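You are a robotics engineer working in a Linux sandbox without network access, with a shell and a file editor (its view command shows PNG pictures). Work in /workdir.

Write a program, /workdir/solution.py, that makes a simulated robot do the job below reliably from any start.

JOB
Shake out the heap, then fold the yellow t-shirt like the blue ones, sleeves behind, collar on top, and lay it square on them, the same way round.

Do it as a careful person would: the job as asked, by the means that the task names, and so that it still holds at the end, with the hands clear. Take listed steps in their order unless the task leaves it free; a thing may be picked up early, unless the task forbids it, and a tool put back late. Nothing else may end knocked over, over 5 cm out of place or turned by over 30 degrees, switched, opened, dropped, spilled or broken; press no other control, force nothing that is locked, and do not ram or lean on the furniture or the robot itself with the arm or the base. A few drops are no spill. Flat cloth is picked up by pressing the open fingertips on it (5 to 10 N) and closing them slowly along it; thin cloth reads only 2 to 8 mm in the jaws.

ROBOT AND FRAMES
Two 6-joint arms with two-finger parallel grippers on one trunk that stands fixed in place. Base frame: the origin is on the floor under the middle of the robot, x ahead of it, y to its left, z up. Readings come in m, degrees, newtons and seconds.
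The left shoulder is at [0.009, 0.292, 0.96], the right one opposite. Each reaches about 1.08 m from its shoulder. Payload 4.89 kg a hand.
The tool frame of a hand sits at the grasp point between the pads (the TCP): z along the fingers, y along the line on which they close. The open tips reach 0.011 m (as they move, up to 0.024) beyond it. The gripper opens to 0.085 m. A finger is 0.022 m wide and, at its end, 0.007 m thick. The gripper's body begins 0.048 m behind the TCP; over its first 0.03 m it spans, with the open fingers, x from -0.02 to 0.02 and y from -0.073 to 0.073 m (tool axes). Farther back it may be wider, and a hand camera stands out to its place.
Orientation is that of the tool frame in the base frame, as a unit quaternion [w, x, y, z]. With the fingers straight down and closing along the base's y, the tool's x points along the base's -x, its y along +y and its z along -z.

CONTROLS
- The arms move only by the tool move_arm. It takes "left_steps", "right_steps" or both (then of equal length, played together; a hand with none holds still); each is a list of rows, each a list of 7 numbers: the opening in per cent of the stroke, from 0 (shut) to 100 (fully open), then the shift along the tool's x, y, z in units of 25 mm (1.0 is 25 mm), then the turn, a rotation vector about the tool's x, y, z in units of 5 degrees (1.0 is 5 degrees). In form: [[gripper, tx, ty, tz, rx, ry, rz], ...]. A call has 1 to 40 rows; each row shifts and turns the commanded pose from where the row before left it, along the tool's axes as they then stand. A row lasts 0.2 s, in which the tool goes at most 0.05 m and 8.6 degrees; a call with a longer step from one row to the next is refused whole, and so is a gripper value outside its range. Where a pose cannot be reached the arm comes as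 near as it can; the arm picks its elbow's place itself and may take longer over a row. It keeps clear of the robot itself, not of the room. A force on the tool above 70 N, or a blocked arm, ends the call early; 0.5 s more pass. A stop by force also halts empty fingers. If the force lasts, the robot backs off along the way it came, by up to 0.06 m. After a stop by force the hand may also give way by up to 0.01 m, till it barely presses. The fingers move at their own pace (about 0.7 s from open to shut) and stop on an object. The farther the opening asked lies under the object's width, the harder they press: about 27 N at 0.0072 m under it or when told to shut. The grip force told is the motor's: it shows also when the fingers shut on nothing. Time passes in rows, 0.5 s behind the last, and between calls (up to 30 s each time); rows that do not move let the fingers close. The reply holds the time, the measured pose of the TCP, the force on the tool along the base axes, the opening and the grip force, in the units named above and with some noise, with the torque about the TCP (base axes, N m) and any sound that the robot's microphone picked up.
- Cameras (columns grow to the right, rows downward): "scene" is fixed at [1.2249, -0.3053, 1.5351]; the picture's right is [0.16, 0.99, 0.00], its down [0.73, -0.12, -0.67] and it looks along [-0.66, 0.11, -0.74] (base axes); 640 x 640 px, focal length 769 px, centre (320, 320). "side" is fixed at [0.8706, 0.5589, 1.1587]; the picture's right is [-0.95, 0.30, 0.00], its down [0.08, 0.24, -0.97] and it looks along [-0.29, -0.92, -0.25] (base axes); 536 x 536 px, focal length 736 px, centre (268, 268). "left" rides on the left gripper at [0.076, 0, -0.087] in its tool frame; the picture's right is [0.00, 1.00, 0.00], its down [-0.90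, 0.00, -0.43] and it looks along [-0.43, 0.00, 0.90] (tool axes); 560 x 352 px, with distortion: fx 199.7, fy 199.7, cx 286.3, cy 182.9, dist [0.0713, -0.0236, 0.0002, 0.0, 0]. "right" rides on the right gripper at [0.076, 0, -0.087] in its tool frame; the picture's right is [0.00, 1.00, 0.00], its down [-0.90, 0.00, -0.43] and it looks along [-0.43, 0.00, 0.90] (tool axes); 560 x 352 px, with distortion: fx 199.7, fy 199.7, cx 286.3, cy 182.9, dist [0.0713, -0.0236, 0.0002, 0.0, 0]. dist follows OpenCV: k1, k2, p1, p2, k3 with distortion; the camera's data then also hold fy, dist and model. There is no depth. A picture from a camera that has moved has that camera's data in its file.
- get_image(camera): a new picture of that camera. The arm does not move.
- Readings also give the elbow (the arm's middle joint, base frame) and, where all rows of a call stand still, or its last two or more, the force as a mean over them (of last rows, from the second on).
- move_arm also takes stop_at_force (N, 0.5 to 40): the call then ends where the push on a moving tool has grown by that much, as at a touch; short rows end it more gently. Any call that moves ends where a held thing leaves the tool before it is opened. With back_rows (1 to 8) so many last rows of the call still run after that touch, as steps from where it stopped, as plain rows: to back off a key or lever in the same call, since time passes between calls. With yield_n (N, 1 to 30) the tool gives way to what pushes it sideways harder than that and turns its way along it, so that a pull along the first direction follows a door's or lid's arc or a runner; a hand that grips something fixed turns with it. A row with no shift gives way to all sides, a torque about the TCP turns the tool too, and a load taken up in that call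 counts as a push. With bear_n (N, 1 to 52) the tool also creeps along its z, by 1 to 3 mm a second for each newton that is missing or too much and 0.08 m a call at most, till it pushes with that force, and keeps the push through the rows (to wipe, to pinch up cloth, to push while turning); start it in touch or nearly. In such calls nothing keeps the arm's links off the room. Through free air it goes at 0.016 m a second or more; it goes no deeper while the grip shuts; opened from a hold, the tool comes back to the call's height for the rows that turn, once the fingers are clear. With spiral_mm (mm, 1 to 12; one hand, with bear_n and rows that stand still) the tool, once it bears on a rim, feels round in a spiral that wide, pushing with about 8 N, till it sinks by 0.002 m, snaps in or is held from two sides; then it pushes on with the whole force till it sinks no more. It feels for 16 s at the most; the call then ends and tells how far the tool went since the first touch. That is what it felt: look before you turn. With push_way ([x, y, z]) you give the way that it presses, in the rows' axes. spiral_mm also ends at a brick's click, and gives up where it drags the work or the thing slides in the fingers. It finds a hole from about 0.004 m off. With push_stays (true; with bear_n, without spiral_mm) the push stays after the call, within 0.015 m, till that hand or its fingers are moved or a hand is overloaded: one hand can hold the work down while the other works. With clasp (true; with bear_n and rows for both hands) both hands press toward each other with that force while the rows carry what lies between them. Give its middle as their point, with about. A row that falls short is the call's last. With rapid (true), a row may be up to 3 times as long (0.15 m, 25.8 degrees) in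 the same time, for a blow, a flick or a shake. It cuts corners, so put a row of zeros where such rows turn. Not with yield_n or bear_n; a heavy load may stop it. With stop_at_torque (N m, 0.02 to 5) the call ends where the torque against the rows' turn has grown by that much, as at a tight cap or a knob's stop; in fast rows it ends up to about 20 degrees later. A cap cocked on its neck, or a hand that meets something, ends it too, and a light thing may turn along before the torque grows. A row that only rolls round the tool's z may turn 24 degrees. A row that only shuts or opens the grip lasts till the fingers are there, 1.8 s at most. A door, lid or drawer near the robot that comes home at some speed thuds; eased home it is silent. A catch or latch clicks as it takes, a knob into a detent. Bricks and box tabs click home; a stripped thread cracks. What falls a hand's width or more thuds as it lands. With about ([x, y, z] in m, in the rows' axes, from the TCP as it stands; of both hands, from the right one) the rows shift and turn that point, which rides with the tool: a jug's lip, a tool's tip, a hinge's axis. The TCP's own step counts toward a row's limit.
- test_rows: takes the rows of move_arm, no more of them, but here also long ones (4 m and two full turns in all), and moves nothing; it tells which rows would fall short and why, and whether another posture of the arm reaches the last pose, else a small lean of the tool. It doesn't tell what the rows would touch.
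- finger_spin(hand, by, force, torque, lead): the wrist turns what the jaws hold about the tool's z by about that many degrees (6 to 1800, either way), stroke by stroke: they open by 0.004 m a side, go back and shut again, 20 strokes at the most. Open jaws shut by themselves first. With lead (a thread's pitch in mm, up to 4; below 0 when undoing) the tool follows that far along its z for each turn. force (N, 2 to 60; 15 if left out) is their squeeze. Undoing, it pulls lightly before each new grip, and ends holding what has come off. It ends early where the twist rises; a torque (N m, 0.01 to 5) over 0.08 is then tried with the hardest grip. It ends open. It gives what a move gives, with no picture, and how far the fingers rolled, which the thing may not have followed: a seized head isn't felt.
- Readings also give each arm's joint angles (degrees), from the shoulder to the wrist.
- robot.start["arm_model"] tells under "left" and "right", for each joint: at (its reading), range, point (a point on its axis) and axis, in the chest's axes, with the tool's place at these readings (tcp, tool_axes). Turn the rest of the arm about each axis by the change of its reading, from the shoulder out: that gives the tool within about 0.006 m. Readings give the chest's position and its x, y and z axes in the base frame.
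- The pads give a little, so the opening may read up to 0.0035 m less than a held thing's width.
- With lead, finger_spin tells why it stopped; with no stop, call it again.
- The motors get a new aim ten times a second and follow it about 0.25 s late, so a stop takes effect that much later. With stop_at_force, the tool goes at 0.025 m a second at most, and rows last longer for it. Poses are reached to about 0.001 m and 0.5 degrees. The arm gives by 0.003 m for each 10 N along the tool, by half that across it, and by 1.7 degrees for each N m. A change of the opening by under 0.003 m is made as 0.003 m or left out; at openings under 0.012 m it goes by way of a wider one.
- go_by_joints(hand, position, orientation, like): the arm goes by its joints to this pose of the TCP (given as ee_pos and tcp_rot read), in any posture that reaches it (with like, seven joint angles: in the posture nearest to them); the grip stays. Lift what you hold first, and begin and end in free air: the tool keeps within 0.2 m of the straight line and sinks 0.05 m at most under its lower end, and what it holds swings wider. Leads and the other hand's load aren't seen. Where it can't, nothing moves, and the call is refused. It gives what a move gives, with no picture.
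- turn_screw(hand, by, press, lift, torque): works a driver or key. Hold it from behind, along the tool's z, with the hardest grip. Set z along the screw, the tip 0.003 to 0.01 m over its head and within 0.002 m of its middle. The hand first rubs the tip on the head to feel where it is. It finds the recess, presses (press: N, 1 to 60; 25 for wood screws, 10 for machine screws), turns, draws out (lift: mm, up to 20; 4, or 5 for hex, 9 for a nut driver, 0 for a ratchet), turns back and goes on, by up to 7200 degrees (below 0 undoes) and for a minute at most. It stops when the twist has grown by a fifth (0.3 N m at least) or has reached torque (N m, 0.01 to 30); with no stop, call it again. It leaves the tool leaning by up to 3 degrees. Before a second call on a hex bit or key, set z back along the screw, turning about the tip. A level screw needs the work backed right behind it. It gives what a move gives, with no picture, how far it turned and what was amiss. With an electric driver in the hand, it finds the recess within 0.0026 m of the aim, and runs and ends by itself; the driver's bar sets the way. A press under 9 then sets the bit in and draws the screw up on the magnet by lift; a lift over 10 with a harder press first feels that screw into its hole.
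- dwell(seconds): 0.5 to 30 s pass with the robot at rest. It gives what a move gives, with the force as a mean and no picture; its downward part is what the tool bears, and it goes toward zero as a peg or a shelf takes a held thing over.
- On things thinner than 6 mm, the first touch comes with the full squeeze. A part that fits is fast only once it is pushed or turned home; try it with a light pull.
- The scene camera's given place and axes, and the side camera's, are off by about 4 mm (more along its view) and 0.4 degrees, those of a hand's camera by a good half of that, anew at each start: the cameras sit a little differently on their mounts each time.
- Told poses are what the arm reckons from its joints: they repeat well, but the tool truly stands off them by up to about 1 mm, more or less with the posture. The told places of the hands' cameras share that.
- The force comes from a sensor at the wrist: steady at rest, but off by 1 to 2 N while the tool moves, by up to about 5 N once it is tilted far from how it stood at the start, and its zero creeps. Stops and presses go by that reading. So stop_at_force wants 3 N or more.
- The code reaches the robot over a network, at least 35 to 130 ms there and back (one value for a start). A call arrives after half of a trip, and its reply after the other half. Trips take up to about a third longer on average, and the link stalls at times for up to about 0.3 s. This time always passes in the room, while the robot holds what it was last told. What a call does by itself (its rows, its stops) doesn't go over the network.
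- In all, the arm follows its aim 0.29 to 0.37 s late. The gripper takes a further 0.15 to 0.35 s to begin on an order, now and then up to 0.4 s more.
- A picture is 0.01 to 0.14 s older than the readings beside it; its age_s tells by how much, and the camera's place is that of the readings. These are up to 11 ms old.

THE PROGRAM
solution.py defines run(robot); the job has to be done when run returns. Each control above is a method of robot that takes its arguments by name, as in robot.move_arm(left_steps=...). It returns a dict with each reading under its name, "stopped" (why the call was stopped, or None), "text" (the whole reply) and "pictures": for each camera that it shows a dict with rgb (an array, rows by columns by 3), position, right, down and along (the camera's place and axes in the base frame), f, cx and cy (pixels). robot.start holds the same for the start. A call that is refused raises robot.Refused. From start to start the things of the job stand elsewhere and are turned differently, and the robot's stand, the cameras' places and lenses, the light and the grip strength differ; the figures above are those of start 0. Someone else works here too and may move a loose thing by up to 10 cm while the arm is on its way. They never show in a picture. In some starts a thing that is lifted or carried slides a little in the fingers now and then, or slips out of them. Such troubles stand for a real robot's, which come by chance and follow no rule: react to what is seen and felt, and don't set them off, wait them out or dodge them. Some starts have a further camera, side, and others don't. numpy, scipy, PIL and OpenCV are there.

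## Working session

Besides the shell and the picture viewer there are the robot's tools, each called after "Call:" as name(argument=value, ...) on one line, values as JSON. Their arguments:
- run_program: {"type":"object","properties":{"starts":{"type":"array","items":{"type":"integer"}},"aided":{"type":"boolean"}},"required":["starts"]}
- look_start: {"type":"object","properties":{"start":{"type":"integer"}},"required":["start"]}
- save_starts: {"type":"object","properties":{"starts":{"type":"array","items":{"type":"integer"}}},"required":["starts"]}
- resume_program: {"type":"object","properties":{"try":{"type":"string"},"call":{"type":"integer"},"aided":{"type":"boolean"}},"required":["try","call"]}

Start 0 reads:
clock: 0.0
left_ee_pos: [0.5544, 0.0778, 1.097]
left_tcp_rot: [-0.001, 0.001, 1.0, 0.0]
left_ft_force: [0.0, 0.0, 0.0]
left_torque: [0.0, 0.0, 0.0]
left_width: 0.0853
left_grasp_force: 0.0
left_joint angles: [21.8, 13.1, 0.0, 82.1, 95.1, 89.9, 21.7]
left_elbow: [0.1471, 0.3781, 1.3741]
right_ee_pos: [0.6059, -0.4481, 1.0752]
right_tcp_rot: [0.001, 0.001, 1.0, 0.0]
right_ft_force: [0.0, 0.0, 0.0]
right_torque: [0.0, 0.0, 0.0]
right_width: 0.0853
right_grasp_force: 0.1
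right_joint angles: [-17.2, 5.8, 0.0, 93.8, 99.7, 90.0, -17.1]
right_elbow: [0.1032, -0.4262, 1.3829]
chest position: [-0.0, -0.0, 0.9601]
chest axes: [[1.0, -0.0002, 0.0], [0.0002, 1.0, 0.0], [0.0, 0.0, 1.0]]
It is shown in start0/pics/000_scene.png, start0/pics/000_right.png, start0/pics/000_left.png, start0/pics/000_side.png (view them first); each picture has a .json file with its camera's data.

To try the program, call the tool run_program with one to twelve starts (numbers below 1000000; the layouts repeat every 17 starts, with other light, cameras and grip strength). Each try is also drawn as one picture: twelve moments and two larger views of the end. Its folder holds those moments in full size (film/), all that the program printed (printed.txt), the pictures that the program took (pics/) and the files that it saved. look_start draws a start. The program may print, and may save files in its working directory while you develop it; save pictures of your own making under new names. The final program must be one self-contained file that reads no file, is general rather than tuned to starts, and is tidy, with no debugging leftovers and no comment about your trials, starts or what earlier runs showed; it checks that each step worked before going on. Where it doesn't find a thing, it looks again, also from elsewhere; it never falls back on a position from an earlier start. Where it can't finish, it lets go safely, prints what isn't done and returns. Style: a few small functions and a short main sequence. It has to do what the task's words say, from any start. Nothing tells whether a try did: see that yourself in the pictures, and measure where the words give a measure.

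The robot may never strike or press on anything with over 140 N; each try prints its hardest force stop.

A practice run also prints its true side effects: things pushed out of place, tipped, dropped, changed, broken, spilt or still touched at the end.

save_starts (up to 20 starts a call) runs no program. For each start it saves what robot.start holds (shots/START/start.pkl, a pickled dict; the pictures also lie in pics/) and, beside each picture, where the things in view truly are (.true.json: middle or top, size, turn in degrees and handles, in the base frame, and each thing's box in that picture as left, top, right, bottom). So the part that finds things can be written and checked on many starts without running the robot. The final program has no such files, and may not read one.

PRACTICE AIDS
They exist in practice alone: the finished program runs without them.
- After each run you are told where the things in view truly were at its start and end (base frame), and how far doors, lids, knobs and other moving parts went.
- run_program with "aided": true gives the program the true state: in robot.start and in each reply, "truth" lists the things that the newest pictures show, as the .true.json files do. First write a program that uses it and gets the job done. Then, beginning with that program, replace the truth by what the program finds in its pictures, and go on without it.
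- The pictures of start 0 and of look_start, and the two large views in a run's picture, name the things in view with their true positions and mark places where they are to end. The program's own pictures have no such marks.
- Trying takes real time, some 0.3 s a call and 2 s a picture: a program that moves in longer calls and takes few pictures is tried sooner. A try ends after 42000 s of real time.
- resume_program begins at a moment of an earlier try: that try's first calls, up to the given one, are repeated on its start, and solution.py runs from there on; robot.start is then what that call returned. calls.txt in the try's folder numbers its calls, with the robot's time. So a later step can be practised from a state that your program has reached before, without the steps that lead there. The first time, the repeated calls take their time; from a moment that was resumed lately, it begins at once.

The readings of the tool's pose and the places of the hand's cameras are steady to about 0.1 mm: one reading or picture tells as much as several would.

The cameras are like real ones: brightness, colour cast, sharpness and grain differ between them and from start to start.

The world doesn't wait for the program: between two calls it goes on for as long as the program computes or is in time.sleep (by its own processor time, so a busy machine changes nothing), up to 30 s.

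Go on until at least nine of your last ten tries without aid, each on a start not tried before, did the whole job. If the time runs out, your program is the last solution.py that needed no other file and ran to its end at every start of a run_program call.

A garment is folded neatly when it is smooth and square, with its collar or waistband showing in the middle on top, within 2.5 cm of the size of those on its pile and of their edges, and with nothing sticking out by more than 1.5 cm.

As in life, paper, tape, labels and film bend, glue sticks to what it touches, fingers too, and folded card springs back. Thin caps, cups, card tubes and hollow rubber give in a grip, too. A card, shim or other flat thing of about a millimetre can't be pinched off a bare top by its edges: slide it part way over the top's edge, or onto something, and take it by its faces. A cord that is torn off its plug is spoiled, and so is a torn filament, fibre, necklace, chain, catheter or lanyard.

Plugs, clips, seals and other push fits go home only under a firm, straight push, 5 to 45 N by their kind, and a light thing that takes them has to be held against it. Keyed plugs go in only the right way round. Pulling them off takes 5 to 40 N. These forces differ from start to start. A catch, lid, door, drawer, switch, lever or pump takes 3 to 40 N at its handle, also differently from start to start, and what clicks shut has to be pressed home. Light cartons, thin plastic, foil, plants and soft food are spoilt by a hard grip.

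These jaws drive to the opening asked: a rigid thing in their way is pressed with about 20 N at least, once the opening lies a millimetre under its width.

```bash
cd /workdir; ls -laR . | head -60; cat start0/pics/*.json; nproc; free -g; python3 -V; pip list 2>/dev/null
```

```text
.:
total 16
drwxr-xr-x  4 agent agent 4096 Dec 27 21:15 .
drwxr-xr-x 22 root  root  4096 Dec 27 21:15 ..
drwxr-xr-x  2 agent agent 4096 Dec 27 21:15 pics
drwxr-xr-x  3 agent agent 4096 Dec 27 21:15 start0

./pics:
total 8
drwxr-xr-x 2 agent agent 4096 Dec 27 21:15 .
drwxr-xr-x 4 agent agent 4096 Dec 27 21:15 ..

./start0:
total 12
drwxr-xr-x 3 agent agent 4096 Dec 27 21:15 .
drwxr-xr-x 4 agent agent 4096 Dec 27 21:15 ..
drwxr-xr-x 2 agent agent 4096 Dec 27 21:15 pics

./start0/pics:
total 1456
drwxr-xr-x 2 agent agent   4096 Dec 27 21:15 .
drwxr-xr-x 3 agent agent   4096 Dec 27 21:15 ..
-rw-r--r-- 1 agent agent    271 Jan  1  1970 000_left.json
-rw-r--r-- 1 agent agent 236307 Jan  1  1970 000_left.png
-rw-r--r-- 1 agent agent    268 Jan  1  1970 000_right.json
-rw-r--r-- 1 agent agent 202102 Jan  1  1970 000_right.png
-rw-r--r-- 1 agent agent    196 Jan  1  1970 000_scene.json
-rw-r--r-- 1 agent agent 575815 Jan  1  1970 000_scene.png
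-rw-r--r-- 1 agent agent    197 Jan  1  1970 000_side.json
-rw-r--r-- 1 agent agent 443292 Jan  1  1970 000_side.png
{"position": [0.479, 0.0771, 1.1837], "right": [-0.0002, 1.0, -0.0012], "down": [0.9028, 0.0007, 0.4302], "along": [0.4302, -0.0009, -0.9028], "f": 199.7, "cx": 286.3, "cy": 182.9, "fy": 199.7, "dist": [0.0713, -0.0236, 0.0002, 0.0, 0], "model": "radial", "age_s": 0.031}{"position": [0.53, -0.4484, 1.1619], "right": [0.0002, 1.0, -0.0002], "down": [0.9015, -0.0, 0.4327], "along": [0.4327, -0.0003, -0.9015], "f": 199.7, "cx": 286.3, "cy": 182.9, "fy": 199.7, "dist": [0.0713, -0.0236, 0.0002, 0.0, 0], "model": "radial", "age_s": 0.042}{"position": [1.2249, -0.3053, 1.5351], "right": [0.1618, 0.9868, 0.0], "down": [0.7315, -0.12, -0.6712], "along": [-0.6623, 0.1086, -0.7413], "f": 769.4, "cx": 320.0, "cy": 320.0, "age_s": 0.079}{"position": [0.8706, 0.5589, 1.1587], "right": [-0.9539, 0.3001, 0.0], "down": [0.076, 0.2417, -0.9674], "along": [-0.2903, -0.9228, -0.2534], "f": 736.3, "cx": 268.0, "cy": 268.0, "age_s": 0.086}2
               total        used        free      shared  buff/cache   available
Mem:               3           0           3           0           0           3
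Swap:              0           0           0
Python 3.13.15
```

View /workdir/start0/pics/000_scene.png

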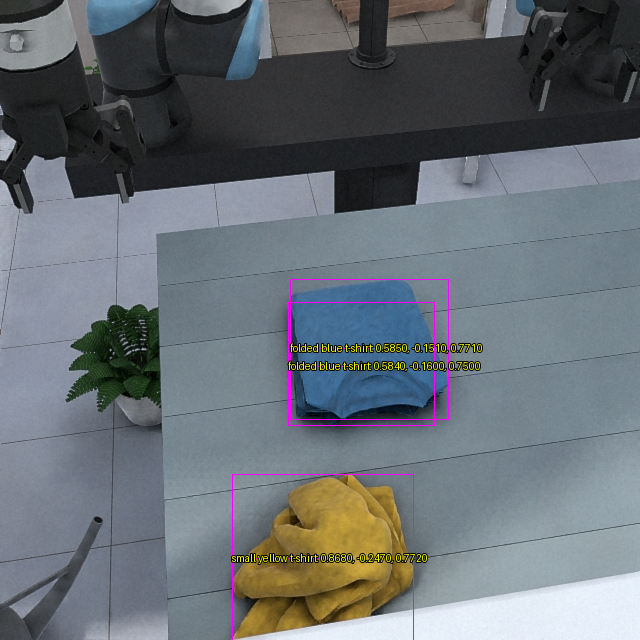

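View /workdir/start0/pics/000_right.png

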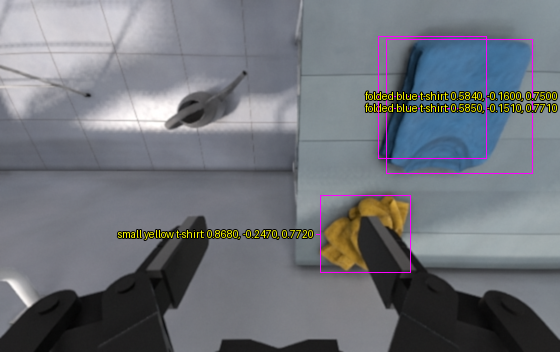

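View /workdir/start0/pics/000_left.png

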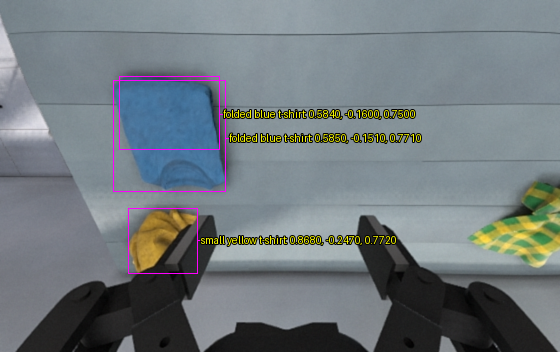

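View /workdir/start0/pics/000_side.png

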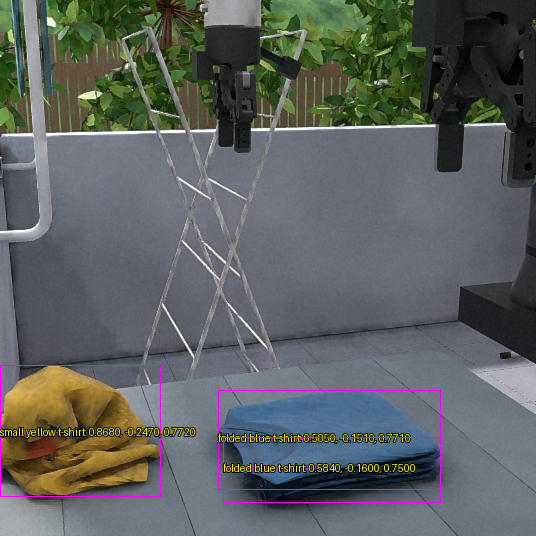

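Call:
save_starts(starts=[0,1,2,3,4,5,6,7,8,9,10,11,12,13,14,15,16])

```text
shots/0: start.pkl, pics/000_scene.true.json, pics/000_right.true.json, pics/000_left.true.json, pics/000_side.true.json
shots/1: start.pkl, pics/000_scene.true.json, pics/000_right.true.json, pics/000_left.true.json, pics/000_side.true.json
shots/2: start.pkl, pics/000_scene.true.json, pics/000_right.true.json, pics/000_left.true.json, pics/000_side.true.json
shots/3: start.pkl, pics/000_scene.true.json, pics/000_right.true.json, pics/000_left.true.json, pics/000_side.true.json
shots/4: start.pkl, pics/000_scene.true.json, pics/000_right.true.json, pics/000_left.true.json, pics/000_side.true.json
shots/5: start.pkl, pics/000_scene.true.json, pics/000_right.true.json, pics/000_left.true.json, pics/000_side.true.json
shots/6: start.pkl, pics/000_scene.true.json, pics/000_right.true.json, pics/000_left.true.json, pics/000_side.true.json
shots/7: start.pkl, pics/000_scene.true.json, pics/000_right.true.json, pics/000_left.true.json, pics/000_side.true.json
shots/8: start.pkl, pics/000_scene.true.json, pics/000_right.true.json, pics/000_left.true.json, pics/000_side.true.json
shots/9: start.pkl, pics/000_scene.true.json, pics/000_right.true.json, pics/000_left.true.json, pics/000_side.true.json
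shots/10: start.pkl, pics/000_scene.true.json, pics/000_right.true.json, pics/000_left.true.json, pics/000_side.true.json
shots/11: start.pkl, pics/000_scene.true.json, pics/000_right.true.json, pics/000_left.true.json, pics/000_side.true.json
shots/12: start.pkl, pics/000_scene.true.json, pics/000_right.true.json, pics/000_left.true.json, pics/000_side.true.json
shots/13: start.pkl, pics/000_scene.true.json, pics/000_right.true.json, pics/000_left.true.json, pics/000_side.true.json
shots/14: start.pkl, pics/000_scene.true.json, pics/000_right.true.json, pics/000_left.true.json, pics/000_side.true.json
shots/15: start.pkl, pics/000_scene.true.json, pics/000_right.true.json, pics/000_left.true.json, pics/000_side.true.json
shots/16: start.pkl, pics/000_scene.true.json, pics/000_right.true.json, pics/000_left.true.json, pics/000_side.true.json
```

```bash
cd /workdir; python3 -c "
import json,pickle,numpy as np
for s in range(17):
    d=pickle.load(open(f'shots/{s}/start.pkl','rb'))
    seen={}
    for c in ['scene','left','right','side']:
        try: t=json.load(open(f'shots/{s}/pics/000_{c}.true.json'))
        except: continue
        for th in t['things']:
            seen[(th['name'],tuple(th['centre']))]=th
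    print('START',s, 'L',d['left_ee_pos'],'R',d['right_ee_pos'],'chest',d['chest position'], list(d['pictures']), 'scene',d['pictures']['scene']['position'], d['pictures']['scene']['f'])
    for k,th in seen.items():
        print('   ',{a:b for a,b in th.items() if a not in('box','corners','own_corners')})
"
python3 - <<'E'
from PIL import Image
for name,cam,w,h,cols in [('scene','scene',400,400,5),('left','left',420,264,4),('right','right',420,264,4)]:
    rows=(17+cols-1)//cols
    M=Image.new('RGB',(w*cols,h*rows))
    for s in range(17):
        im=Image.open(f'/workdir/shots/{s}/pics/000_{cam}.png').convert('RGB').resize((w,h))
        M.paste(im,((s%cols)*w,(s//cols)*h))
    M.save(f'/tmp/m_{name}.png')
E
```

```text
START 0 L [0.5544, 0.0778, 1.097] R [0.6059, -0.4481, 1.0752] chest [-0.0, -0.0, 0.9601] ['scene', 'right', 'left', 'side'] scene [ 1.2249 -0.3053  1.5351] 769.4
    {'name': 'small yellow t-shirt', 'centre': [0.868, -0.247, 0.772], 'top_z': 0.851, 'lies_open': 0.21, 'neck': [0.954, -0.258, 0.745]}
    {'name': 'folded blue t-shirt', 'centre': [0.585, -0.151, 0.771], 'size': [0.189, 0.229, 0.021], 'yaw': -91.0, 'tilt': 0, 'foot_top_z': [0.761, 0.782]}
    {'name': 'folded blue t-shirt', 'centre': [0.584, -0.16, 0.75], 'size': [0.189, 0.229, 0.021], 'yaw': -93.0, 'tilt': 0, 'foot_top_z': [0.738, 0.762]}
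START 1 L [0.5102, 0.2322, 1.0746] R [0.5454, -0.1288, 1.0811] chest [0.0, 0.0001, 0.9602] ['scene', 'right', 'left', 'side'] scene [ 1.0511 -0.2044  1.5133] 856.3
    {'name': 'small yellow t-shirt', 'centre': [0.815, 0.093, 0.772], 'top_z': 0.851, 'lies_open': 0.21, 'neck': [0.901, 0.079, 0.745]}
    {'name': 'folded blue t-shirt', 'centre': [0.577, 0.184, 0.771], 'size': [0.189, 0.229, 0.021], 'yaw': -88.0, 'tilt': 0, 'foot_top_z': [0.761, 0.782]}
    {'name': 'folded blue t-shirt', 'centre': [0.576, 0.176, 0.75], 'size': [0.189, 0.229, 0.021], 'yaw': -91.0, 'tilt': 0, 'foot_top_z': [0.738, 0.762]}
START 2 L [0.6504, 0.2972, 1.0314] R [0.6338, -0.3281, 1.107] chest [0.0001, 0.0001, 0.96] ['scene', 'right', 'left', 'side'] scene [ 1.1379 -0.0866  1.5514] 568.9
    {'name': 'small yellow t-shirt', 'centre': [0.677, -0.077, 0.772], 'top_z': 0.851, 'lies_open': 0.2, 'neck': [0.763, -0.088, 0.745]}
    {'name': 'folded blue t-shirt', 'centre': [0.432, 0.054, 0.771], 'size': [0.189, 0.229, 0.021], 'yaw': -69.0, 'tilt': 0, 'foot_top_z': [0.761, 0.782]}
    {'name': 'folded blue t-shirt', 'centre': [0.435, 0.048, 0.75], 'size': [0.189, 0.229, 0.021], 'yaw': -72.0, 'tilt': 0, 'foot_top_z': [0.738, 0.762]}
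START 3 L [0.5465, 0.1252, 1.0816] R [0.6587, -0.4488, 1.0678] chest [-0.0001, 0.0, 0.9599] ['scene', 'right', 'left', 'side'] scene [1.2395 0.0622 1.4424] 661.0
    {'name': 'small yellow t-shirt', 'centre': [0.758, -0.036, 0.772], 'top_z': 0.851, 'lies_open': 0.2, 'neck': [0.842, -0.058, 0.745]}
    {'name': 'folded blue t-shirt', 'centre': [0.497, 0.073, 0.771], 'size': [0.189, 0.229, 0.021], 'yaw': -74.0, 'tilt': 0, 'foot_top_z': [0.761, 0.782]}
    {'name': 'folded blue t-shirt', 'centre': [0.499, 0.07, 0.75], 'size': [0.189, 0.229, 0.021], 'yaw': -77.0, 'tilt': 0, 'foot_top_z': [0.738, 0.762]}
START 4 L [0.5397, 0.1503, 1.0089] R [0.5242, -0.198, 1.0066] chest [0.0, 0.0002, 0.96] ['scene', 'right', 'left', 'side'] scene [ 0.7852 -0.3953  1.4986] 873.9
    {'name': 'small yellow t-shirt', 'centre': [0.762, -0.004, 0.772], 'top_z': 0.851, 'lies_open': 0.2, 'neck': [0.84, -0.042, 0.745]}
    {'name': 'folded blue t-shirt', 'centre': [0.469, -0.022, 0.771], 'size': [0.189, 0.229, 0.021], 'yaw': -80.0, 'tilt': 0, 'foot_top_z': [0.761, 0.782]}
    {'name': 'folded blue t-shirt', 'centre': [0.471, -0.024, 0.75], 'size': [0.189, 0.229, 0.021], 'yaw': -83.0, 'tilt': 0, 'foot_top_z': [0.738, 0.762]}
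START 5 L [0.5306, 0.1812, 1.0834] R [0.6628, -0.2531, 1.0854] chest [0.0001, 0.0001, 0.9598] ['scene', 'right', 'left', 'side'] scene [1.1058 0.2238 1.4794] 763.3
    {'name': 'small yellow t-shirt', 'centre': [0.799, 0.076, 0.772], 'top_z': 0.851, 'lies_open': 0.21, 'neck': [0.886, 0.079, 0.745]}
    {'name': 'folded blue t-shirt', 'centre': [0.503, 0.166, 0.771], 'size': [0.189, 0.229, 0.021], 'yaw': -59.0, 'tilt': 0, 'foot_top_z': [0.761, 0.782]}
    {'name': 'folded blue t-shirt', 'centre': [0.505, 0.155, 0.75], 'size': [0.189, 0.229, 0.021], 'yaw': -61.0, 'tilt': 0, 'foot_top_z': [0.738, 0.762]}
START 6 L [0.6447, 0.352, 1.0773] R [0.6139, -0.1422, 1.0047] chest [0.0001, -0.0001, 0.9601] ['scene', 'right', 'left', 'side'] scene [ 1.165  -0.042   1.5163] 758.9
    {'name': 'small yellow t-shirt', 'centre': [0.821, 0.125, 0.772], 'top_z': 0.851, 'lies_open': 0.2, 'neck': [0.906, 0.108, 0.745]}
    {'name': 'folded blue t-shirt', 'centre': [0.511, 0.086, 0.771], 'size': [0.189, 0.229, 0.021], 'yaw': -82.0, 'tilt': 0, 'foot_top_z': [0.761, 0.782]}
    {'name': 'folded blue t-shirt', 'centre': [0.513, 0.082, 0.75], 'size': [0.189, 0.229, 0.021], 'yaw': -85.0, 'tilt': 0, 'foot_top_z': [0.738, 0.762]}
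START 7 L [0.5521, 0.0964, 1.11] R [0.4558, -0.4671, 1.0233] chest [0.0001, 0.0001, 0.9599] ['scene', 'right', 'left', 'side'] scene [0.7832 0.2903 1.5329] 879.2
    {'name': 'small yellow t-shirt', 'centre': [0.693, -0.268, 0.772], 'top_z': 0.851, 'lies_open': 0.2, 'neck': [0.775, -0.297, 0.745]}
    {'name': 'folded blue t-shirt', 'centre': [0.383, -0.181, 0.771], 'size': [0.189, 0.229, 0.021], 'yaw': -112.0, 'tilt': 0, 'foot_top_z': [0.761, 0.782]}
    {'name': 'folded blue t-shirt', 'centre': [0.377, -0.184, 0.75], 'size': [0.189, 0.229, 0.021], 'yaw': -114.0, 'tilt': 0, 'foot_top_z': [0.738, 0.762]}
START 8 L [0.5938, 0.4006, 1.0275] R [0.5481, -0.1163, 1.0543] chest [0.0001, -0.0, 0.9599] ['scene', 'right', 'left', 'side'] scene [0.8665 0.6909 1.4242] 879.2
    {'name': 'small yellow t-shirt', 'centre': [0.743, 0.08, 0.772], 'top_z': 0.851, 'lies_open': 0.21, 'neck': [0.824, 0.048, 0.745]}
    {'name': 'folded blue t-shirt', 'centre': [0.526, 0.113, 0.771], 'size': [0.189, 0.229, 0.021], 'yaw': -96.0, 'tilt': 0, 'foot_top_z': [0.761, 0.782]}
    {'name': 'folded blue t-shirt', 'centre': [0.523, 0.1, 0.75], 'size': [0.189, 0.229, 0.021], 'yaw': -98.0, 'tilt': 0, 'foot_top_z': [0.738, 0.762]}
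START 9 L [0.5279, 0.1879, 1.0089] R [0.6218, -0.3533, 1.0704] chest [0.0001, 0.0002, 0.9601] ['scene', 'right', 'left', 'side'] scene [ 1.0844 -0.315   1.4816] 763.1
    {'name': 'small yellow t-shirt', 'centre': [0.676, -0.035, 0.772], 'top_z': 0.851, 'lies_open': 0.21, 'neck': [0.763, -0.039, 0.745]}
    {'name': 'folded blue t-shirt', 'centre': [0.381, 0.062, 0.771], 'size': [0.189, 0.229, 0.021], 'yaw': -66.0, 'tilt': 0, 'foot_top_z': [0.761, 0.782]}
    {'name': 'folded blue t-shirt', 'centre': [0.383, 0.053, 0.75], 'size': [0.189, 0.229, 0.021], 'yaw': -69.0, 'tilt': 0, 'foot_top_z': [0.738, 0.762]}
START 10 L [0.6365, 0.1334, 1.0357] R [0.4589, -0.3891, 1.0974] chest [0.0, -0.0, 0.96] ['scene', 'right', 'left', 'side'] scene [ 1.1424 -0.6246  1.3492] 776.2
    {'name': 'small yellow t-shirt', 'centre': [0.816, -0.246, 0.772], 'top_z': 0.851, 'lies_open': 0.21, 'neck': [0.896, -0.282, 0.745]}
    {'name': 'folded blue t-shirt', 'centre': [0.478, -0.235, 0.771], 'size': [0.189, 0.229, 0.021], 'yaw': -99.0, 'tilt': 0, 'foot_top_z': [0.761, 0.782]}
    {'name': 'folded blue t-shirt', 'centre': [0.475, -0.249, 0.75], 'size': [0.189, 0.229, 0.021], 'yaw': -101.0, 'tilt': 0, 'foot_top_z': [0.738, 0.762]}
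START 11 L [0.5311, 0.1792, 1.0817] R [0.5111, -0.2306, 1.0662] chest [-0.0001, 0.0001, 0.9601] ['scene', 'right', 'left', 'side'] scene [0.9207 0.3449 1.5372] 830.0
    {'name': 'small yellow t-shirt', 'centre': [0.779, 0.046, 0.772], 'top_z': 0.851, 'lies_open': 0.21, 'neck': [0.866, 0.04, 0.745]}
    {'name': 'folded blue t-shirt', 'centre': [0.499, -0.011, 0.771], 'size': [0.189, 0.229, 0.021], 'yaw': -85.0, 'tilt': 0, 'foot_top_z': [0.761, 0.782]}
    {'name': 'folded blue t-shirt', 'centre': [0.501, -0.016, 0.75], 'size': [0.189, 0.229, 0.021], 'yaw': -87.0, 'tilt': 0, 'foot_top_z': [0.738, 0.762]}
START 12 L [0.5865, 0.2935, 1.0067] R [0.6056, -0.1519, 1.0565] chest [-0.0, 0.0001, 0.96] ['scene', 'right', 'left', 'side'] scene [ 1.1431 -0.0942  1.4428] 834.3
    {'name': 'small yellow t-shirt', 'centre': [0.717, 0.096, 0.772], 'top_z': 0.851, 'lies_open': 0.2, 'neck': [0.804, 0.101, 0.745]}
    {'name': 'folded blue t-shirt', 'centre': [0.518, 0.242, 0.771], 'size': [0.189, 0.229, 0.021], 'yaw': -70.0, 'tilt': 0, 'foot_top_z': [0.761, 0.782]}
    {'name': 'folded blue t-shirt', 'centre': [0.521, 0.236, 0.75], 'size': [0.189, 0.229, 0.021], 'yaw': -73.0, 'tilt': 0, 'foot_top_z': [0.738, 0.762]}
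START 13 L [0.5302, 0.1823, 1.1019] R [0.647, -0.2256, 1.01] chest [-0.0001, 0.0001, 0.96] ['scene', 'right', 'left', 'side'] scene [0.3468 0.5471 1.2937] 879.2
    {'name': 'small yellow t-shirt', 'centre': [0.762, 0.063, 0.772], 'top_z': 0.851, 'lies_open': 0.2, 'neck': [0.842, 0.029, 0.745]}
    {'name': 'folded blue t-shirt', 'centre': [0.444, -0.026, 0.771], 'size': [0.189, 0.229, 0.021], 'yaw': -90.0, 'tilt': 0, 'foot_top_z': [0.761, 0.782]}
    {'name': 'folded blue t-shirt', 'centre': [0.442, -0.035, 0.75], 'size': [0.189, 0.229, 0.021], 'yaw': -92.0, 'tilt': 0, 'foot_top_z': [0.738, 0.762]}
START 14 L [0.5795, 0.2581, 1.1051] R [0.5343, -0.169, 1.0693] chest [-0.0001, -0.0, 0.96] ['scene', 'right', 'left', 'side'] scene [ 1.1455 -0.2454  1.4092] 879.2
    {'name': 'small yellow t-shirt', 'centre': [0.742, 0.004, 0.772], 'top_z': 0.851, 'lies_open': 0.21, 'neck': [0.812, -0.049, 0.745]}
    {'name': 'folded blue t-shirt', 'centre': [0.469, 0.05, 0.771], 'size': [0.189, 0.229, 0.021], 'yaw': -111.0, 'tilt': 0, 'foot_top_z': [0.761, 0.782]}
    {'name': 'folded blue t-shirt', 'centre': [0.464, 0.046, 0.75], 'size': [0.189, 0.229, 0.021], 'yaw': -114.0, 'tilt': 0, 'foot_top_z': [0.738, 0.762]}
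START 15 L [0.6367, 0.1787, 1.0788] R [0.5004, -0.3546, 1.0959] chest [0.0001, 0.0001, 0.96] ['scene', 'right', 'left', 'side'] scene [1.1676 0.024  1.5987] 783.2
    {'name': 'small yellow t-shirt', 'centre': [0.859, -0.206, 0.772], 'top_z': 0.851, 'lies_open': 0.2, 'neck': [0.929, -0.258, 0.745]}
    {'name': 'folded blue t-shirt', 'centre': [0.5, -0.195, 0.771], 'size': [0.189, 0.229, 0.021], 'yaw': -88.0, 'tilt': 0, 'foot_top_z': [0.761, 0.782]}
    {'name': 'folded blue t-shirt', 'centre': [0.5, -0.202, 0.75], 'size': [0.189, 0.229, 0.021], 'yaw': -90.0, 'tilt': 0, 'foot_top_z': [0.738, 0.762]}
START 16 L [0.4794, 0.3541, 1.0549] R [0.5522, -0.0954, 1.1008] chest [-0.0001, -0.0002, 0.96] ['scene', 'right', 'left', 'side'] scene [ 1.2163 -0.0699  1.4223] 879.2
    {'name': 'small yellow t-shirt', 'centre': [0.824, 0.18, 0.772], 'top_z': 0.851, 'lies_open': 0.21, 'neck': [0.911, 0.176, 0.745]}
    {'name': 'folded blue t-shirt', 'centre': [0.56, 0.264, 0.771], 'size': [0.189, 0.229, 0.021], 'yaw': -68.0, 'tilt': 0, 'foot_top_z': [0.761, 0.782]}
    {'name': 'folded blue t-shirt', 'centre': [0.562, 0.257, 0.75], 'size': [0.189, 0.229, 0.021], 'yaw': -71.0, 'tilt': 0, 'foot_top_z': [0.738, 0.762]}
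```

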